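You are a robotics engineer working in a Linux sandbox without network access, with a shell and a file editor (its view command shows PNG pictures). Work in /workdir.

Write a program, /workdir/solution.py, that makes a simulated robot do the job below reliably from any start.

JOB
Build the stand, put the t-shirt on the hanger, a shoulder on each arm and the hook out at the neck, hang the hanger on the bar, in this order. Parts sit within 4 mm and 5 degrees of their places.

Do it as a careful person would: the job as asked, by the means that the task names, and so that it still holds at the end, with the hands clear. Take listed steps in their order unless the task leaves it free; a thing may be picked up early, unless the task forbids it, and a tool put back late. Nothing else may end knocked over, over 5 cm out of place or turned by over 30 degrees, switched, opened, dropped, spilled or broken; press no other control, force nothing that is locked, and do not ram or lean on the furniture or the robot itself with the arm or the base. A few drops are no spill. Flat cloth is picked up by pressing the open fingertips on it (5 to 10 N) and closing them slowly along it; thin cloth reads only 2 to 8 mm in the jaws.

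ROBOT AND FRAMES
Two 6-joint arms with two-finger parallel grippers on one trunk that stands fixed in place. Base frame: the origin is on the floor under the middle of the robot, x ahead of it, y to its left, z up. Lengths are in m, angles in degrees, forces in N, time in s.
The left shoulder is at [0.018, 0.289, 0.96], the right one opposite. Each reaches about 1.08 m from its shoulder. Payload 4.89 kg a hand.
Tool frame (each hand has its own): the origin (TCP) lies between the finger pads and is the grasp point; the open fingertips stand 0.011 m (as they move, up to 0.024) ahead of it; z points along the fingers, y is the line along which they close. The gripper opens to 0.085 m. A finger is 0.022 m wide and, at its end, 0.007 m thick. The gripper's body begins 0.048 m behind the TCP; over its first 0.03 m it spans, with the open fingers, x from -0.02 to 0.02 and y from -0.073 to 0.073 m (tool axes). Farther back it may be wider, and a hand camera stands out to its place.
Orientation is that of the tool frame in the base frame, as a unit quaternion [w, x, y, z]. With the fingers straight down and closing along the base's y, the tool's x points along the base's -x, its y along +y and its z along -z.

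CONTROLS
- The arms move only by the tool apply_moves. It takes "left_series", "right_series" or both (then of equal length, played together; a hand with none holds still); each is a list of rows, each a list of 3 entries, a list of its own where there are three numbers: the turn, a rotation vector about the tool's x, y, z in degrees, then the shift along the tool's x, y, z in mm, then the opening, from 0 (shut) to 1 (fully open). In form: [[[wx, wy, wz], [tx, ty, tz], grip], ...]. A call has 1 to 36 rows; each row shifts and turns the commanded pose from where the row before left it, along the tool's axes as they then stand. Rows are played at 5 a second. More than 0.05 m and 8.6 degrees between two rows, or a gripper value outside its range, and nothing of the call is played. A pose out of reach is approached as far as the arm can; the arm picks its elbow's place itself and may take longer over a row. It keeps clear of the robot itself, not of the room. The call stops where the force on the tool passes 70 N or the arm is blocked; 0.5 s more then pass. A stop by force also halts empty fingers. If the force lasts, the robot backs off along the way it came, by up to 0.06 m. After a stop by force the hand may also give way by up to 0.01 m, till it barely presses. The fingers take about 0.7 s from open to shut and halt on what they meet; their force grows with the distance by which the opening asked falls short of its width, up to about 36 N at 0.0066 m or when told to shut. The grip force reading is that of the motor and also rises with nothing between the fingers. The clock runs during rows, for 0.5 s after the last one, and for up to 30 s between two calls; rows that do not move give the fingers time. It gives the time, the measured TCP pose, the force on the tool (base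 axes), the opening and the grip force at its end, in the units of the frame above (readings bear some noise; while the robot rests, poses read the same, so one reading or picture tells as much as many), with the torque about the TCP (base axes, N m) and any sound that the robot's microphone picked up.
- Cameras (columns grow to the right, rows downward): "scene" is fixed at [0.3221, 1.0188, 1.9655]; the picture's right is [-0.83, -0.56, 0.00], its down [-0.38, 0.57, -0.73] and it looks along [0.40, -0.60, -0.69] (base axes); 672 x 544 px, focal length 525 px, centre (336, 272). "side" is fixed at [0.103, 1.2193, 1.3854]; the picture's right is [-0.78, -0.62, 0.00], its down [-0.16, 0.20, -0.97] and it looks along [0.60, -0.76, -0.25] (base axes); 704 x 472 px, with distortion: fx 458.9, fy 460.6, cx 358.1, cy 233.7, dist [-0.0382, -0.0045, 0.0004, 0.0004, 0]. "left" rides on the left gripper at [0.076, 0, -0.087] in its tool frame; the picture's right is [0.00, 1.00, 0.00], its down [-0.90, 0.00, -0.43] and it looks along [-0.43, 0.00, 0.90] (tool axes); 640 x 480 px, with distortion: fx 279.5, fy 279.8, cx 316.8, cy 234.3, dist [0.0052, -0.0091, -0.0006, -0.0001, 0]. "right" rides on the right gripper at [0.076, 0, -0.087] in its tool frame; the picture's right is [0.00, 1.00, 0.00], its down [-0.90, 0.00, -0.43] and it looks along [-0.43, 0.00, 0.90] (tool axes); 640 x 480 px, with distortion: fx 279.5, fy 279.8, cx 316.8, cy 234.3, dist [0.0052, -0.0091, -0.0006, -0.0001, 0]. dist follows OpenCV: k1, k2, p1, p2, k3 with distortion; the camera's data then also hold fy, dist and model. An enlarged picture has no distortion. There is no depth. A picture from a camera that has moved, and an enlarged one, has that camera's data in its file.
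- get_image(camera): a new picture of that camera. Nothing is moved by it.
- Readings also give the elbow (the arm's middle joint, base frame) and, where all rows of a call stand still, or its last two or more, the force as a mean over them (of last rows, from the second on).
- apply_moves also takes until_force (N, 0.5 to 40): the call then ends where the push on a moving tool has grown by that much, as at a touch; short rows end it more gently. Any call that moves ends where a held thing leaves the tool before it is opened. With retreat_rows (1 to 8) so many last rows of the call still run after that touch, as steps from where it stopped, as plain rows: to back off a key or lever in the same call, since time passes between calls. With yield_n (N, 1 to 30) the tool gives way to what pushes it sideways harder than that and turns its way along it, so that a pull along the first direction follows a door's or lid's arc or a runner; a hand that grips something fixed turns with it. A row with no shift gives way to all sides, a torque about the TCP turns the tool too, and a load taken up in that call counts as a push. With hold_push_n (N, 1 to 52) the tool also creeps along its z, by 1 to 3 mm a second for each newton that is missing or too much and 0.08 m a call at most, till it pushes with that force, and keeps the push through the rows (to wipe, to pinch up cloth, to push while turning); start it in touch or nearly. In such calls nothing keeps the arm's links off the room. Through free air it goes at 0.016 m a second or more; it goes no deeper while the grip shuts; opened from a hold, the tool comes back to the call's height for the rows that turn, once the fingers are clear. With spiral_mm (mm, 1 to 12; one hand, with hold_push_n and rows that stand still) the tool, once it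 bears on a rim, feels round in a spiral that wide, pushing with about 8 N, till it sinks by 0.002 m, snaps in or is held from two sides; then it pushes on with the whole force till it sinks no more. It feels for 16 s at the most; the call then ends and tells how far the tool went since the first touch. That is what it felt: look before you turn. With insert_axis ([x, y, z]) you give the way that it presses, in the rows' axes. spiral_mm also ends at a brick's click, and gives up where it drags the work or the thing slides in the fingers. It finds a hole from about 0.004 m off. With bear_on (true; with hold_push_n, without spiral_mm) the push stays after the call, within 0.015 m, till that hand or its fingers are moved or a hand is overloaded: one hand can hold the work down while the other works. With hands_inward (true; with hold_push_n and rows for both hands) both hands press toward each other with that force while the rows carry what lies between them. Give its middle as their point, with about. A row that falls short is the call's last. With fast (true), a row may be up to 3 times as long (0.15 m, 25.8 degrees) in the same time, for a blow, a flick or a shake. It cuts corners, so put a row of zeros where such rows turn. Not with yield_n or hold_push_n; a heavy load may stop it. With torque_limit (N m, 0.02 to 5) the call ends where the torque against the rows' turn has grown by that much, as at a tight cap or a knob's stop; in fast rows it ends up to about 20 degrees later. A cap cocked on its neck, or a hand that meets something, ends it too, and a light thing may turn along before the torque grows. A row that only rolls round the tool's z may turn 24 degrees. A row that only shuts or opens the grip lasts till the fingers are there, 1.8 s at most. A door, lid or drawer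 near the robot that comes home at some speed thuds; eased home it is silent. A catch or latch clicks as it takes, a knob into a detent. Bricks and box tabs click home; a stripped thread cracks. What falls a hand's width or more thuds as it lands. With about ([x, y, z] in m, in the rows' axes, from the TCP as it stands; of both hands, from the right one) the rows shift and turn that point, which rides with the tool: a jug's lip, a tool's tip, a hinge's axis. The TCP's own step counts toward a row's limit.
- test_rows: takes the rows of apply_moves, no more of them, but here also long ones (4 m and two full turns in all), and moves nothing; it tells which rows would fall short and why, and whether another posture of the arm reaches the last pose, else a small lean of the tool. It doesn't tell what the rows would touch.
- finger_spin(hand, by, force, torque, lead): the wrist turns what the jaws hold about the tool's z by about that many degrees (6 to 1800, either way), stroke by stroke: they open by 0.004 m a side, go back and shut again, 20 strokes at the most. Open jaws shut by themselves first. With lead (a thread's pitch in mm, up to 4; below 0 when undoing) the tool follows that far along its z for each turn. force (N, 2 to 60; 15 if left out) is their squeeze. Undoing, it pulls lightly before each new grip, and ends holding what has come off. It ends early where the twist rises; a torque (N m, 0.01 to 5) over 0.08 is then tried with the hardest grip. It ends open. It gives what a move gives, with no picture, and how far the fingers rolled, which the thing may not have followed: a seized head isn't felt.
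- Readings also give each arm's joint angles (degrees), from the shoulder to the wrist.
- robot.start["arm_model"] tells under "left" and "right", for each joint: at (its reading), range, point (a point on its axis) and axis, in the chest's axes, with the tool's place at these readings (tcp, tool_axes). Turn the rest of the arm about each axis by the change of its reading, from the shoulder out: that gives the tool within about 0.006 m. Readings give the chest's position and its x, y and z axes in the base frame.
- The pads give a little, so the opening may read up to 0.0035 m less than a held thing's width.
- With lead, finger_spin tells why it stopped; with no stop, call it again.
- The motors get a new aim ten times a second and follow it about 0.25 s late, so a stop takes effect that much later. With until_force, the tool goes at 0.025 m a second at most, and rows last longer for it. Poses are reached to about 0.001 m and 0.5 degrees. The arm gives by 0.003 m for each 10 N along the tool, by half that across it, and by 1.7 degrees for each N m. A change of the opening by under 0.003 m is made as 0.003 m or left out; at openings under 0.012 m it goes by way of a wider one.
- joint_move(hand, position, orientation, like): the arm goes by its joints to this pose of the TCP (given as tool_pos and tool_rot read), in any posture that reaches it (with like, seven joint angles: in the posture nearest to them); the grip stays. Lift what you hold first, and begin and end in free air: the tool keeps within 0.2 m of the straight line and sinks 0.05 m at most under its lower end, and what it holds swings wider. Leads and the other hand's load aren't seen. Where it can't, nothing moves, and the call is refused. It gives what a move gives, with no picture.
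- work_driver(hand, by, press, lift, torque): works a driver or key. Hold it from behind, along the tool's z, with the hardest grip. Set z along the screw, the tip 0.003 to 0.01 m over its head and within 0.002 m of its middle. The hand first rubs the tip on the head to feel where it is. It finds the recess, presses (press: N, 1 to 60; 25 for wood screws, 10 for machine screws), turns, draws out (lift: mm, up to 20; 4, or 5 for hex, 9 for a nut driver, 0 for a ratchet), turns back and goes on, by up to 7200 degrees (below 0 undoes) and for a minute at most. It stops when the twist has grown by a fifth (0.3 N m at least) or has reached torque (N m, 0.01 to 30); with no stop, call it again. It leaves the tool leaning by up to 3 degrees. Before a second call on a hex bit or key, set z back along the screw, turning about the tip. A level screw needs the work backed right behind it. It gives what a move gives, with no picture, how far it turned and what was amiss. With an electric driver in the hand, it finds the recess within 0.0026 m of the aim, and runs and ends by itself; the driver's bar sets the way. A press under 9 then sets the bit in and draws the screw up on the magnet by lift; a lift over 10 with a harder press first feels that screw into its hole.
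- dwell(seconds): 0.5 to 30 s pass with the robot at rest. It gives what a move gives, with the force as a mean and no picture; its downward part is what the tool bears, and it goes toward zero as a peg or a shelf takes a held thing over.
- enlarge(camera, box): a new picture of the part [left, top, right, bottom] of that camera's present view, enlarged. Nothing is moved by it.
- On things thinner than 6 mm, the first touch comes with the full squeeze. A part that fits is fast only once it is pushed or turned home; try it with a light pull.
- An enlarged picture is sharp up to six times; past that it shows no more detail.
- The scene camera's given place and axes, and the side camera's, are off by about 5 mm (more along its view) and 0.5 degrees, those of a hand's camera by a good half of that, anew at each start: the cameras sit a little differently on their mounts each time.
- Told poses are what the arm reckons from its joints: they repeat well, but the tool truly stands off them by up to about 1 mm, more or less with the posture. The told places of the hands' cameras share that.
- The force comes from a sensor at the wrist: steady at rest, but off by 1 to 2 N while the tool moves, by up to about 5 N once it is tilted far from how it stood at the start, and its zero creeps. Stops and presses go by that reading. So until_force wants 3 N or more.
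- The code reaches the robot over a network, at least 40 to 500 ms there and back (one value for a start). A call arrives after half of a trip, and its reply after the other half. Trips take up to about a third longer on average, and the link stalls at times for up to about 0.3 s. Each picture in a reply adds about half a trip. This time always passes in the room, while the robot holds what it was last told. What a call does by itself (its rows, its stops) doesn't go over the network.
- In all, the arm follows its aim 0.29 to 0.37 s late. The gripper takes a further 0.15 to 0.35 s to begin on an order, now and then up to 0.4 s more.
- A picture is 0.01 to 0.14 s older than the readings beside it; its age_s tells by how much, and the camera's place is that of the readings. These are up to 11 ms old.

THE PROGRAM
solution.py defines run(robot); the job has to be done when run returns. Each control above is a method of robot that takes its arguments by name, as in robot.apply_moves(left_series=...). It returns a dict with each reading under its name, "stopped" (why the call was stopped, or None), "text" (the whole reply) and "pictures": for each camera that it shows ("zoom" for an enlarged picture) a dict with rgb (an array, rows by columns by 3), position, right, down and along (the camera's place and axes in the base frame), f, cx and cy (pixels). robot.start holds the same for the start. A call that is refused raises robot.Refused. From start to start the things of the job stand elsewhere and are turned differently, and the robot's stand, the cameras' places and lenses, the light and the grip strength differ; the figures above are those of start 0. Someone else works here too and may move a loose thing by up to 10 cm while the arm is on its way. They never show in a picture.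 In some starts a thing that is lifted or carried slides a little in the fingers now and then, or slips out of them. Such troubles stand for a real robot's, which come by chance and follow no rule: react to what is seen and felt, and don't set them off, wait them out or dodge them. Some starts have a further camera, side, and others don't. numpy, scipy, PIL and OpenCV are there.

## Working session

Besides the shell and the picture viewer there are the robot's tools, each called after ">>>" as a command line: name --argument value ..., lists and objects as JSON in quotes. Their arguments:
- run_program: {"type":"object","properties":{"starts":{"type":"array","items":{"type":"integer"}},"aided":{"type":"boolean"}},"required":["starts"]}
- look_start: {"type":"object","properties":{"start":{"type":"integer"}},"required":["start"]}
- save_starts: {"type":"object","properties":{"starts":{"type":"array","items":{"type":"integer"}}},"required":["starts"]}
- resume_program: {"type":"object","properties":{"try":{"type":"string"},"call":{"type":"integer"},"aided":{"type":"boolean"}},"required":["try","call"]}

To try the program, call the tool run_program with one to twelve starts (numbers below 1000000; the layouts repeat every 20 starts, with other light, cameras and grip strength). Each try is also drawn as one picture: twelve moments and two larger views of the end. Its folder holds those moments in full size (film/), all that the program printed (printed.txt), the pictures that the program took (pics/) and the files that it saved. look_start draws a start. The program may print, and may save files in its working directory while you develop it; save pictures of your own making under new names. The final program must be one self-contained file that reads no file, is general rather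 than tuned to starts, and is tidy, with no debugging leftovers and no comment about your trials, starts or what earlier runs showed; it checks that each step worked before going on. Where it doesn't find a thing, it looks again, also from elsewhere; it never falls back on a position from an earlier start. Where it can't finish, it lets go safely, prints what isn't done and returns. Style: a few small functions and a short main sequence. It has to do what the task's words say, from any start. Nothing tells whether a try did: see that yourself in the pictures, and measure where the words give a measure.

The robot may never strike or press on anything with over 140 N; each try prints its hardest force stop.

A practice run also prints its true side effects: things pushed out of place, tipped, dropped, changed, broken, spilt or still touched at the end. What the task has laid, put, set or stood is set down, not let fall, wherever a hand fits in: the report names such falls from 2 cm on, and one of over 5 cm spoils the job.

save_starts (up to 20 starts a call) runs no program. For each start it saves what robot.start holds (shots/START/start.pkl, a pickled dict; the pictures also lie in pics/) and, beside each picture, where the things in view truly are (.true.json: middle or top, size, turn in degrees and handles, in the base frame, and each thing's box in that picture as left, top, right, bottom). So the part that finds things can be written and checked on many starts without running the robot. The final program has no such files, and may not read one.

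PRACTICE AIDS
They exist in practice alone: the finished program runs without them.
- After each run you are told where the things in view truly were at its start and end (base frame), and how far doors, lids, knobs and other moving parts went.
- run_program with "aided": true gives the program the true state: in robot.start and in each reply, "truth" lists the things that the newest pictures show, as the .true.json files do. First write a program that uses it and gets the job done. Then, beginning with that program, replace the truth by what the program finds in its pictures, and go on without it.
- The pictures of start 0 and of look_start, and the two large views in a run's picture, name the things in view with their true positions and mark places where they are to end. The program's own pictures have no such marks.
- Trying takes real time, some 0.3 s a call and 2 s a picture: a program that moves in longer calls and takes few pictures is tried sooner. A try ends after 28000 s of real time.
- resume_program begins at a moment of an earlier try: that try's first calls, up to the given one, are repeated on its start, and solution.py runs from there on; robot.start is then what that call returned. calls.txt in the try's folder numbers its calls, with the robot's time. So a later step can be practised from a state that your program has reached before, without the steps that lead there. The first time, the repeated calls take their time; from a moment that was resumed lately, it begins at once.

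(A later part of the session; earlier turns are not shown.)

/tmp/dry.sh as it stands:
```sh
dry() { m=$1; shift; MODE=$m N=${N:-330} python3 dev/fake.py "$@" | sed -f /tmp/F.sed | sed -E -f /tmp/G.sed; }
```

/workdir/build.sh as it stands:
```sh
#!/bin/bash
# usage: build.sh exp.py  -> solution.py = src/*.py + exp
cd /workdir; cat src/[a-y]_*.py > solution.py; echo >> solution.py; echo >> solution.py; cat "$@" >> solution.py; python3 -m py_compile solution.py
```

```bash
cd /workdir && cat src/e_parts.py src/g_find.py src/h_hold.py
```

```text
# ---------------------------------------------------------------- the parts

def rod(a, b, radius):
    """A cylinder; plain numbers stand for heights on the part's own axis."""
    return (a * Z if np.isscalar(a) else np.array(a, float)), (b * Z if np.isscalar(b) else np.array(b, float)), radius


def lying(radius, tilt=90):
    return frame([0, 0, radius], turn(Y, tilt))


# The hanger's wire as (x, z) from the middle of its stem; the hook opens toward x.
HANGER_ARM = [(0, -0.011), (0.048, -0.037), (0.17, -0.087), (0.18, -0.094), (0.183, -0.104), (0.179, -0.115), (0.168, -0.1215)]
HANGER_HOOK = [(0, -0.011), (0, 0.01), (-0.022, 0.042), (-0.0235, 0.054), (-0.018, 0.067), (-0.007, 0.074), (0.005, 0.074),
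               (0.016, 0.068), (0.022, 0.056), (0.022, 0.046)]
HANGER_LINES = [[(x, -0.1215) for x in (-0.168, -0.056, 0.056, 0.168)], HANGER_ARM, [(-x, z) for x, z in HANGER_ARM], HANGER_HOOK]

# A part's own frame has its origin in the face that goes on first and z up, as it sits in the stand.
SOLIDS = {
    'tube': [rod(0, 0.335, 0.008)],
    'joiner': [rod(0, 0.076, 0.0125)],
    'hook': [rod(0, 0.014, 0.0135), rod([0.013, 0, 0.004], [0.047, 0, 0.004], 0.0038),
             rod([0.047, 0, 0.004], [0.06, 0, 0.02], 0.0038)],
    'head': [rod(0, 0.043, 0.0125), rod(0.043, 0.072, 0.004)],
    'bar': [rod([-0.186, 0, 0.008], [0.186, 0, 0.008], 0.008), rod([-0.2, 0, 0], [-0.2, 0, 0.016], 0.0135),
            rod([0.2, 0, 0], [0.2, 0, 0.016], 0.0135)],
    'knob': [rod(0, 0.015, 0.0104), rod(0.015, 0.024, 0.0119), rod(0.024, 0.028, 0.0095), rod(0.028, 0.0312, 0.0052)],
    'hanger': [rod([a[0], 0, a[1]], [b[0], 0, b[1]], 0.0025) for line in HANGER_LINES for a, b in zip(line, line[1:])],
}
# The edges by which a held part is seen past the fingers.
ENDS = {
    'tube': [rod(0.045, 0, 0.008)],
    'joiner': [rod(0.035, 0, 0.0125)],
    'hook': [rod(0.014, 0, 0.0135), rod(0, 0.014, 0.0135)],
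    'head': [rod(0.004, 0, 0.0125), rod(0.0001, 0, 0.0085), rod(0.026, 0.043, 0.0125), rod(0.046, 0.07, 0.004)],
    'bar': [rod(0.016, 0, 0.0135), rod(0, 0.016, 0.0135)],
    'knob': [rod(0.008, 0, 0.0104), rod(0.0001, 0, 0.004)],
}
RESTS = {
    'tube': [lying(0.008)],
    'bar': [np.eye(4), frame(0.027 * Z, turn(X, 45)), frame(0.027 * Z, turn(X, -45))],
    'joiner': [np.eye(4), lying(0.0125)],
    'hook': [frame([0, 0, 0], turn(Y, 2)), frame([0, 0, 0.0135], turn(X, 90)), frame([0, 0, 0.0135], turn(X, -90)),
             frame([0, 0, 0.018], turn(Y, -8) @ turn(X, 180))],
    'head': [np.eye(4), lying(0.0125)],
    'knob': [lying(0.0104, 85), np.eye(4)],
}
KINDS = {'black': ['joiner'], 'white': ['head'], 'pink': ['hook', 'knob'], 'purple': ['hook', 'knob']}


def placed(T, points):
    return np.asarray(points) @ T[:3, :3].T + T[:3, 3]


def spokes(axis, count):
    u = unit(np.cross(axis, X if abs(unit(axis)[0]) < 0.9 else Y))
    angles = np.linspace(0, 2 * np.pi, count, endpoint=False)[:, None]
    return np.cos(angles) * u + np.sin(angles) * np.cross(unit(axis), u)


def middle_of(kind, T):
    a, b, _ = SOLIDS[kind][0]
    return placed(T, (a + b) / 2)


class Part:
    """A part with its pose: in the base frame where it lies, in the tool frame while it is held."""

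    def __init__(self, kind, pose, score=1.0):
        self.kind, self.pose, self.score = kind, pose, score
        self.middle = middle_of(kind, pose)

    def balls(self):
        return carried(self.pose, np.vstack([chain(a, b, r) for a, b, r in SOLIDS[self.kind]]))


# ---------------------------------------------------------------- finding things

SOCKET_TOP, RACK_HEIGHT, HANGER_HEIGHT = 0.782, 0.746, 0.7425
LONG = ('tube', 'bar')
BASE_FIGURE = [((-0.2, 0), (0.2, 0), 0.036), ((-0.2, -0.11), (-0.2, 0.11), 0.036), ((0.2, -0.11), (0.2, 0.11), 0.036)]
RING = 0.011 * spokes(Z, 8)[:, :2]
# The colour, the number of the resting pose and the strokes by which a lying part is known from above.
FIGURES = {'joiner': ('black', 1, [((0.012, 0), (0.064, 0), 0.023)]),
           'head': ('white', 1, [((0.011, 0), (0.032, 0), 0.022), ((0.04, 0), (0.068, 0), 0.007)]),
           'knob': ('pink', 0, [((0.01, 0), (0.02, 0), 0.021)]),
           'hook': ('pink', 0, [((0.013, 0), (0.058, 0), 0.006)] + [(a, b, 0.004) for a, b in zip(RING, np.roll(RING, 1, 0))])}
ROUGH = 0.0  # the score of a part whose pose is no more than a guess
PAD_EDGE = np.array([(-10.5, 42.6, -25), (-10.5, 42.6, 9.5), (10.5, 42.6, 9.5), (10.5, 50, 9.5), (10.5, 50, -28), (10.5, 42.6, -28)]) / 1000
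OPEN_PADS = [rod(a, b, 0) for line in (PAD_EDGE, PAD_EDGE * [1, -1, 1]) for a, b in zip(line, line[1:])]


def look_at(rig, hand, target, size, views):
    """Goes to the first of the views (arguments of `sighting`) that is reached and unobstructed; takes a picture."""
    room = Room(rig, hand, gap=None if rig.held[hand] else SPAN)
    blockers = np.vstack([room.arm, room.things])

    def rate(T):
        if slack(q := joints_for(hand, T)) < 0:
            return 0
        eye = placed(T, LENS)
        sight = chain(eye, target + 0.06 * unit(eye - target), 0.003)
        return min(room.ease(T), room.clearances(q)[1:3].min() / 0.05, distances(sight, blockers).min() / 0.01)

    T = choose((sighting(target, *view) for view in views), rate, f'the {hand} camera has no view of {target.round(2)}')
    travel(rig, hand, T, None if rig.held[hand] else 1)
    return zoom_on(rig, hand, target, size)


def varied(rig, *yaws):
    """Headings that differ a little each time, so that a second look is not the same as the first."""
    return np.array(yaws) + rig.random.uniform(-5, 5)


def from_above(hand, target, distance):
    return [(distance, outward(hand, target) + yaw, lean, 0, off)
            for lean, off in ((0, 5), (12, 5), (25, 10), (38, 10), (50, 15)) for yaw in (0, 30, -30, 60, -60)]


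def overview(rig, shift):
    pics = []
    park(rig, 'right')
    for hand in HANDS:
        for y in (0.12, 0.42) * (not rig.held[hand]):
            travel(rig, hand, tool(np.array([0.66, SIDE[hand] * y, 1.1]) + shift), 1)
            pics.append(rig.picture(hand))
        park(rig, hand)
    return pics


def is_eye(part, others):
    """Whether what looks like a joiner is one of the bar's dark eyes."""
    eyes = [placed(other.pose, x * X) for other in others if other.kind == 'bar' for x in (-0.2, 0.2)]
    return part.kind == 'joiner' and any(np.linalg.norm((part.middle - eye)[:2]) < 0.06 for eye in eyes)


def raise_post(rig, hand, top):
    foot = rig.sockets[hand]
    rig.fixed[hand] = balls = chain([*foot[:2], TABLE], [*foot[:2], top], 0.016)
    balls[:, 3] += 0.02 * (balls[:, 2] - SOCKET_TOP)


def note_base(rig, view):
    score, T = view.peak(*view.figure('white', BASE_FIGURE, range(20, 162, 2)))
    if score < 0.45:
        raise Failed('the base is not in sight')
    rig.fixed['base'] = carried(T, np.vstack([chain([*a, -0.012], [*b, -0.012], 0.017) for a, b, _ in BASE_FIGURE]))
    for hand in HANDS:
        socket = placed(T, [0.2 * SIDE[hand], 0, SOCKET_TOP - T[2, 3]])
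        if hand not in rig.sockets or np.linalg.norm(socket - rig.sockets[hand]) > 0.015:
            rig.sockets[hand] = socket
        raise_post(rig, hand, rig.fixed[hand][-1, 2] if hand in rig.fixed else SOCKET_TOP)


def hangers(view):
    strokes = [((a[0], -a[2] - 0.03), (b[0], -b[2] - 0.03), 0.004) for a, b, _ in SOLIDS['hanger']]
    score, T = view.peak(*view.figure('pink', strokes, range(0, 360, 3)))
    return [Part('hanger', T @ frame(-0.03 * Y, turn(X, 90)), score)] if score > 0.12 else []


def ground_of(pic):
    return TopView([pic], [*pic['position'][:2], 0.735] + 0.1 * X, (0.3, 0.36), 0.0012)


def survey(rig, attempt=0):
    """Looks over the table, from elsewhere at each attempt, and notes what lies where. Returns the pictures."""
    pics = overview(rig, ([0, 0, 0], [-0.08, -0.1, 0.03], [0.02, 0.1, -0.03])[attempt % 3])
    view = TopView(pics, [0.8, 0, 0.732], (0.45, 0.9), 0.003)
    note_base(rig, view)
    heap = view.point(9 * np.argwhere(ndimage.uniform_filter(view.share['purple'], 21)[::9, ::9] > 0.9)[:, ::-1])
    rig.fixed['shirt'] = np.column_stack([heap, np.full(len(heap), 0.04)])
    rig.sleeve = np.median(heap, 0) + [-0.08, 0.07, 0] if len(heap) else None
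    small = [part for pic in pics for part in small_parts(ground_of(pic))]
    long = [part for pic in pics for part in rods(TopView([pic], [*pic['position'][:2], RACK_HEIGHT] + 0.2 * X, (0.45, 0.45), 0.003))]
    long += [Part(part.kind, part.pose, 0.5) for part in rig.loose if part.kind in LONG]
    rig.loose = distinct(long + [part for part in small if not is_eye(part, long)], 0.03)
    rig.loose += hangers(TopView(pics, [0.9, 0, HANGER_HEIGHT], (0.4, 0.9), 0.003))
    behind = max([rig.sockets['right'][0] + 0.13] + [part.balls()[:, 0].max() for part in long])
    rig.fixed['sheet'] = np.vstack([chain([behind + x, -0.8, z], [behind + x, 0, z], 0.06, 17) for x, z in ((0.085, 0.77), (0.13, 0.86), (0.18, 0.95))])
    return pics


def hemmed_in(rig, view, kind):
    """Seeks a part that lies on or against something else; returns it with its neighbours."""
    colour, rest, strokes = FIGURES[kind]
    known = Room(rig, 'left', without=['shirt'] + [part for part in rig.loose if part.kind == kind]).things
    view.share['unknown'] = view.without(colour, NOTHING if kind == 'joiner' else known + [0, 0, 0, 0.002])
    score, T = view.peak(*view.figure('unknown', strokes, range(0, 360, 6)))
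    if score < 0.7 or view.strip('table', T, 0.16, 0.1).mean() < 0.35:
        return [Part(kind, part.pose, ROUGH) for part in small_parts(view, 0.5) if part.kind == kind] if kind == 'hook' else []
    own = carried(T, np.vstack([chain([*a, 0], [*b, 0], width / 2 + 0.003, 20) for a, b, width in strokes]))
    view.share.update({name: view.without(name, own) for name in KINDS})
    return [Part(kind, shifted(T, (TABLE - T[2, 3]) * Z) @ RESTS[kind][rest], ROUGH)] + small_parts(view)


def parts_round(rig, pic, spot, reach):
    found = []
    for part in small_parts(TopView([pic], [*spot[:2], 0.735], (reach, reach), reach / 200)):
        if part.kind == 'joiner' and part.pose[2, 2] > 0.9:
            score, pose = edge_fit(pic, part.pose, [rod(0.0759, 0.076, r) for r in (0.0125, 0.00845)], [0.012 * X, 0.012 * Y])
            part = Part('joiner', pose, score)
        if part.score > 0.66 and not is_eye(part, rig.loose):
            found.append(part)
    return found


def inspect(rig, hand, part):
    """Looks at a loose part from close by and notes what lies there now; returns the parts of its kind."""
    spot = part.middle
    if part.kind in LONG:
        yaw = wrap(yaw_of(part.pose[:3, 2 if part.kind == 'tube' else 0]), 180)
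        views = [(0.36, yaw, lean, roll, 12) for lean in (0, 10, 20, 30) for roll in (90, -90)]
        found = rods(TopView([look_at(rig, hand, spot, 0.9, views)], [*spot[:2], RACK_HEIGHT], (0.33, 0.33), 0.002))
    else:
        across = sorted((wrap(yaw_of(part.pose[:3, 0]) + side - outward(hand, spot)) for side in (90, -90)), key=abs)
        views = [(0.22, outward(hand, spot) + yaw, 35, yaw, 5) for yaw in across if part.kind == 'hook']
        pic = look_at(rig, hand, spot, 0.24, views + from_above(hand, spot, 0.22))
        found = parts_round(rig, pic, spot, 0.1)
        if all(p.kind != part.kind for p in found):
            found = parts_round(rig, rig.picture(hand), spot, 0.18)
        if all(p.kind != part.kind for p in found):
            found = hemmed_in(rig, TopView([pic], [*spot[:2], 0.735], (0.1, 0.1), 0.0005), part.kind) or found
    rig.loose = found + [p for p in rig.loose if p is not part and
                         all(np.linalg.norm(p.middle - q.middle) > (0.09 if p.kind in LONG and q.kind in LONG else 0.04) for q in found)]
    return [p for p in found if p.kind == part.kind]


def calibrate(rig, hand):
    """Finds how the hand's camera sits on its mount, from where it sees the open fingertips."""
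    rig.jaws(hand, 1, 1)
    T = rig.pose(hand)
    _, seen = edge_fit(zoom_on(rig, hand, T[:3, 3], 0.16), T, OPEN_PADS, 0.011 * T[:3, :3].T, trust=0)
    rig.mounts[hand] += (T - seen)[:3, 3] @ T[:3, :3]


def crossing(pics, points):
    """The point nearest to the lines of sight from each picture's camera through its point."""
    across = [np.eye(3) - np.outer(d, d) for d in (unit(p - pic['position']) for pic, p in zip(pics, points))]
    return np.linalg.solve(sum(across), sum(a @ p for a, p in zip(across, points)))


def locate(pics, T, solids, play, name):
    """Fits a round thing, within +-play of T, in one or two pictures; returns the pose on which they agree."""
    sights = [unit(T[:3, 3] - pic['position']) for pic in pics]
    first = edge_fit(pics[0], T, solids, np.diag(play), [5 * sights[0]], 0.12)[1]
    if len(pics) == 1:
        score, found = edge_fit(pics[0], first, solids, [*0.002 * spokes(sights[0], 4)[:2], 0.006 * sights[0]], [2 * sights[0]])
    else:
        ray = first[:3, 3] - pics[0]['position']
        ray /= np.linalg.norm(ray / play)
        T = frame(first[:3, 3] + ray * (ray / play @ ((T - first)[:3, 3] / play)), T[:3, :3])
        second = edge_fit(pics[1], T, solids, [1.2 * ray, 0.003 * unit(np.cross(*sights))], [5 * sights[1]], 0.12)[1]
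        T = frame(crossing(pics, [first[:3, 3], second[:3, 3]]), T[:3, :3])
        scores, fine = zip(*(edge_fit(pic, T, solids, 0.004 * spokes(sight, 4)[:2], [5 * sight]) for pic, sight in zip(pics, sights)))
        sideways = np.array([unit(np.cross(sight, T[:3, 2])) for sight in sights])
        leans = np.array([s @ P[:3, 2] for s, P in zip(sideways, fine)])
        doubt = 0.6 if abs(leans).max() < 0.06 else 0.15
        lean = np.linalg.solve(sideways.T @ sideways + doubt * np.eye(3), leans @ sideways)
        score = min(scores)
        found = frame(crossing(pics, [P[:3, 3] for P in fine]), Rotation.from_rotvec(np.cross(T[:3, 2], lean)).as_matrix() @ T[:3, :3])
    if score < 0.38:
        raise Failed(f'the {name} is not seen where it should be')
    return found


# ---------------------------------------------------------------- picking, passing and setting down

WIDTH = {'tube': 0.016, 'joiner': 0.025, 'hook': 0.027, 'head': 0.025, 'bar': 0.016, 'knob': 0.025, 'hanger': 0.005}
ROUND = ('tube', 'joiner', 'head', 'knob')
MEETING_PLACE = np.array([0.66, 0, 1.12])


def grip(point, yaw, lean, roll=0, short=0.004):
    """A tool pose in a part's frame, with the pads' middle a little short of a point."""
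    G = tool(point, yaw, lean, roll)
    return shifted(G, -short * G[:3, 2])


def side_grips(kind, hand):
    """Grips from the side, as they are needed high on a post."""
    if kind == 'tube':
        return [grip(s * Z, 0, lean, roll) for lean, roll in ((60, 0), (75, 0), (90, 0), (75, 180), (90, 180))
                for s in (0.125, 0.145, 0.11, 0.165, 0.185, 0.205, 0.225)]
    if kind == 'hook':
        return [grip([0.033, 0, 0.004], -SIDE[hand] * yaw, 90, -90 * SIDE[hand]) for yaw in (90, 100, 80)]
    if kind == 'bar':
        return [grip([0.16, 0, 0.008], yaw, 90, 90) for yaw in (-100, -110, -120)]
    return [grip({'joiner': 0.055, 'head': 0.015, 'knob': 0.016}[kind] * Z, 0, lean) for lean in (90, 105, 75)]


def top_grips(kind):
    if kind == 'hook':
        return [frame(0.007 * Z, turn(X, over)) @ grip([x, 0, 0.001], yaw, lean)
                for over in (0, 180) for x in (0, 0.032) for yaw, lean in ((0, 20), (180, -20), (0, 0), (180, 0), (0, 35))]
    if kind == 'bar':
        return [grip([x, 0, 0.008], yaw, lean) for x in (0, 0.04, -0.04) for lean in (0, 20) for yaw in (0, 180)]
    return [grip({'joiner': 0.057, 'head': 0.045, 'knob': 0.02}[kind] * Z, 0, lean)
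            for lean in {'tube': (), 'joiner': (40, 50), 'head': (15, 30), 'knob': (45,)}[kind]]


def likenesses(part, hand):
    """The poses in which a part looks the same."""
    poses = [part.pose]
    if part.kind in ('tube', 'joiner'):
        poses.append(part.pose @ frame(SOLIDS[part.kind][0][1], turn(Y, 180) @ turn(Z, 180)))
    if part.kind == 'bar':
        poses.append(part.pose @ frame(0 * Z, turn(Z, 180)))
    if part.kind in ROUND and abs(part.pose[2, 2]) > 0.9:
        foot = min(poses, key=lambda T: T[2, 3])[:3, 3]
        poses = [frame(foot, turn(Z, outward(hand, foot) + yaw)) for yaw in (0, 15, -15, 30, -30, 50, -50, 70, -70, 90, -90)]
    return poses


def above_table(T):
    """A tool pose drawn back along the fingers till their tips clear the table."""
    lack = TABLE + 0.0005 - (T[2, 3] + 0.024 * T[2, 2] - 0.011 * abs(T[2, 0]) - 0.022 * abs(T[2, 1]))
    return shifted(T, max(lack, 0) * T[:3, 2] / T[2, 2])


def opening_for(kind):
    return (WIDTH[kind] + (0.014 if kind in LONG else 0.022)) / SPAN


def holds(rig, hand):
    """Whether the part is still in the hand; forgets it if not."""
    if rig.held[hand] and rig.gap(hand) < 0.003:
        rig.held[hand] = None
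    return bool(rig.held[hand])


def held_pose(rig, hand):
    return rig.pose(hand) @ rig.held[hand].pose


def let_go(rig, hand, away=None):
    rig.jaws(hand, min(1, (rig.gap(hand) + 0.02) / SPAN), 2)
    rig.held[hand] = None
    if away is not None:
        rig.go(hand, shifted(rig.pose(hand), away), step=0.025)


def back_off(rig, hand, distance=0.07):
    let_go(rig, hand, -distance * rig.pose(hand)[:3, 2])


def close_on(rig, hand, kind, T):
    """Shuts the jaws on a part that stands at T."""
    if not 0.003 < rig.jaws(hand, 0, 1) < WIDTH[kind] + 0.004:
        back_off(rig, hand)
        raise Failed(f'the {hand} hand missed the {kind}')
    if kind in ROUND:
        T = T @ frame(0 * Z, turn(Z, yaw_of(rig.pose(hand)[:3, 2] @ T[:3, :3])))
    rig.held[hand] = Part(kind, np.linalg.inv(rig.pose(hand)) @ T)


def pickups(rig, part, hand):
    """(ease, part pose, grip) of the ways in which a hand can take a part where it lies.

    At a pinch the hand leans more than it should, or a finger brushes the base or another loose thing."""
    room, tight = (Room(rig, hand, gap=opening_for(part.kind) * SPAN, beside=NOTHING, without=[part, 'shirt'] + more)
                   for more in ([], ['base'] + rig.loose))
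    for leans, worth in (((0,), 1), ((20, -20, 35, -35), 0.01)):
        free = False
        for G, P, lean in product(side_grips(part.kind, hand) + top_grips(part.kind), likenesses(part, hand), leans):
            T = P @ G @ frame(0 * Z, turn(Y, lean))
            if T[2, 2] < -0.6 and abs(T[2, 1]) < 0.1:
                way = above_table(T), shifted(above_table(T), 0.08 * Z)
                if (ease := room.ease(*way)) > 0 or tight.ease(*way) > 0:
                    free |= ease > 0
                    misses = sum(np.linalg.norm(way[0][:3, 3] - spot) < 0.012 for spot in rig.misses)
                    yield max(worth * ease, 1e-4 / (2 - ease)) * 0.01 ** misses, P, np.linalg.inv(P) @ way[0]
        if free:
            break


def pick(rig, hand, part, P, G):
    """Picks up a part; tells whether the fingers came all the way down to it."""
    T = P @ G
    above = shifted(T, 0.08 * (Z - T[2, 1] * T[:3, 1]))
    travel(rig, hand, above, opening_for(part.kind))
    rig.go(hand, T, step=0.005, options=dict(until_force=6))
    short = rig.pose(hand)[2, 3] - T[2, 3]
    try:
        if short > 0.03:
            rig.go(hand, above)
            raise Failed(f'something is in the way to the {part.kind}')
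        if short > 0.004:
            rig.go(hand, shifted(rig.pose(hand), 0.004 * Z))
        close_on(rig, hand, part.kind, P)
    except Failed:
        rig.misses.append(T[:3, 3])
        raise
    rig.loose.remove(part)
    if rig.go(hand, shifted(T, 0.09 * Z), step=0.02) or not holds(rig, hand):
        raise Failed(f'the {part.kind} slipped')
    return short <= 0.004


def meetings(rig, giver, kind, G, wanted):
    """(ease, giver's pose, taker's pose) of the ways to pass a part held by grip G to one of the wanted grips."""
    taker = OTHER[giver]
    for G2, b, a in product(wanted, (35, 20, 50, 0), (35, 50, 20, 65) if kind in ROUND else (None,)):
        if kind == 'tube' and abs(G2[2, 3] - G[2, 3]) < 0.05:
            continue
        spin = -SIDE[taker] * b - yaw_of(G2[:3, 2])
        place = MEETING_PLACE - G2[2, 3] * Z
        over = turn(G2[:3, 2], 180 if G[2, 2] > 0.6 else 0)
        giving = frame(place, turn(Z, spin if a is None else -SIDE[giver] * a) @ over) @ G
        taking = frame(place, turn(Z, spin) @ over) @ G2
        if slack(q := joints_for(giver, giving)) > 8 and slack(joints_for(giver, giving @ frame(-0.08 * Z))) > 0:
            room = Room(rig, taker, gap=0.04, beside=arm_balls(giver, q, WIDTH[kind], NOTHING))
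            if (ease := room.ease(taking, shifted(taking, -0.07 * taking[:3, 2]))) > 0:
                yield ease, giving, taking


def take_over(rig, taker, T):
    """The taker grips, at the pose T, the part that the other hand holds."""
    part = rig.held[OTHER[taker]]
    travel(rig, taker, shifted(T, -0.07 * T[:3, 2]), 0.45)
    if not holds(rig, OTHER[taker]) or rig.go(taker, T, step=0.005, options=dict(until_force=8)):
        rig.go(taker, shifted(T, -0.07 * T[:3, 2]))
        raise Failed(f'the {part.kind} is not where the {taker} hand reached for it')
    close_on(rig, taker, part.kind, rig.pose(OTHER[taker]) @ part.pose)


def hand_over(rig, giver, giving, taking):
    park(rig, OTHER[giver])
    travel(rig, giver, giving)
    take_over(rig, OTHER[giver], taking)
    back_off(rig, giver, 0.08)
    park(rig, giver)


def set_down(rig, hand):
    """Puts the held part on a free spot of the table that both hands reach."""
    kind, G = rig.held[hand].kind, np.linalg.inv(rig.held[hand].pose)
    park(rig, OTHER[hand])
    room = Room(rig, hand, gap=WIDTH[kind] + 0.022, load=NOTHING)
    ahead = (rig.sockets['left'][0] + rig.sockets['right'][0]) / 2

    def rate(P):
        balls = Part(kind, P).balls()
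        free = min(distances(balls, room.things).min() / 0.06, (balls[:, 0].min() - ahead + 0.3) / 0.02)
        return min(free, room.ease(above_table(P @ G), shifted(P @ G, 0.08 * Z))) if free > 0 else 0

    spots = product(RESTS[kind], (0, 0.06, -0.06, 0.12, -0.12, 0.2, -0.2), (0.22, 0.17, 0.26), (0, 30, -30, 60, -60, 90, -90, 135, -135, 180))
    poses = (frame([ahead - back, y, TABLE], turn(Z, outward(hand, [ahead - back, y, 0]) + yaw)) @ rest for rest, y, back, yaw in spots)
    P = choose((shifted(P, (P[:3, 3] - middle_of(kind, P)) * [1, 1, 0]) for P in poses if (P @ G)[2, 2] < -0.5), rate, f'no room to set the {kind} down')
    travel(rig, hand, shifted(P @ G, 0.08 * Z))
    rig.go(hand, shifted(P @ G, 0.02 * Z), step=0.02)
    rig.go(hand, shifted(P @ G, -0.01 * Z), step=0.002, options=dict(until_force=4))
    let_go(rig, hand, 0.09 * Z)
    rig.loose.append(Part(kind, P))
```

```bash
cd /workdir && cp -r src dev/src_038 && ./build.sh exp/dev.py exp/as3.py exp/full1.py && . /tmp/dry.sh && N=200 dry full 0 1
```

```text
0 ok 945.0 calls 356 cpu 6 25 left things 0; s <hang_up> at 0.00 15 <true_up> the job is done

1 ok 966.9 calls 365 cpu 7 025 left things 0; s <hang_up> at 0.00 5 <true_up> the job is done
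```

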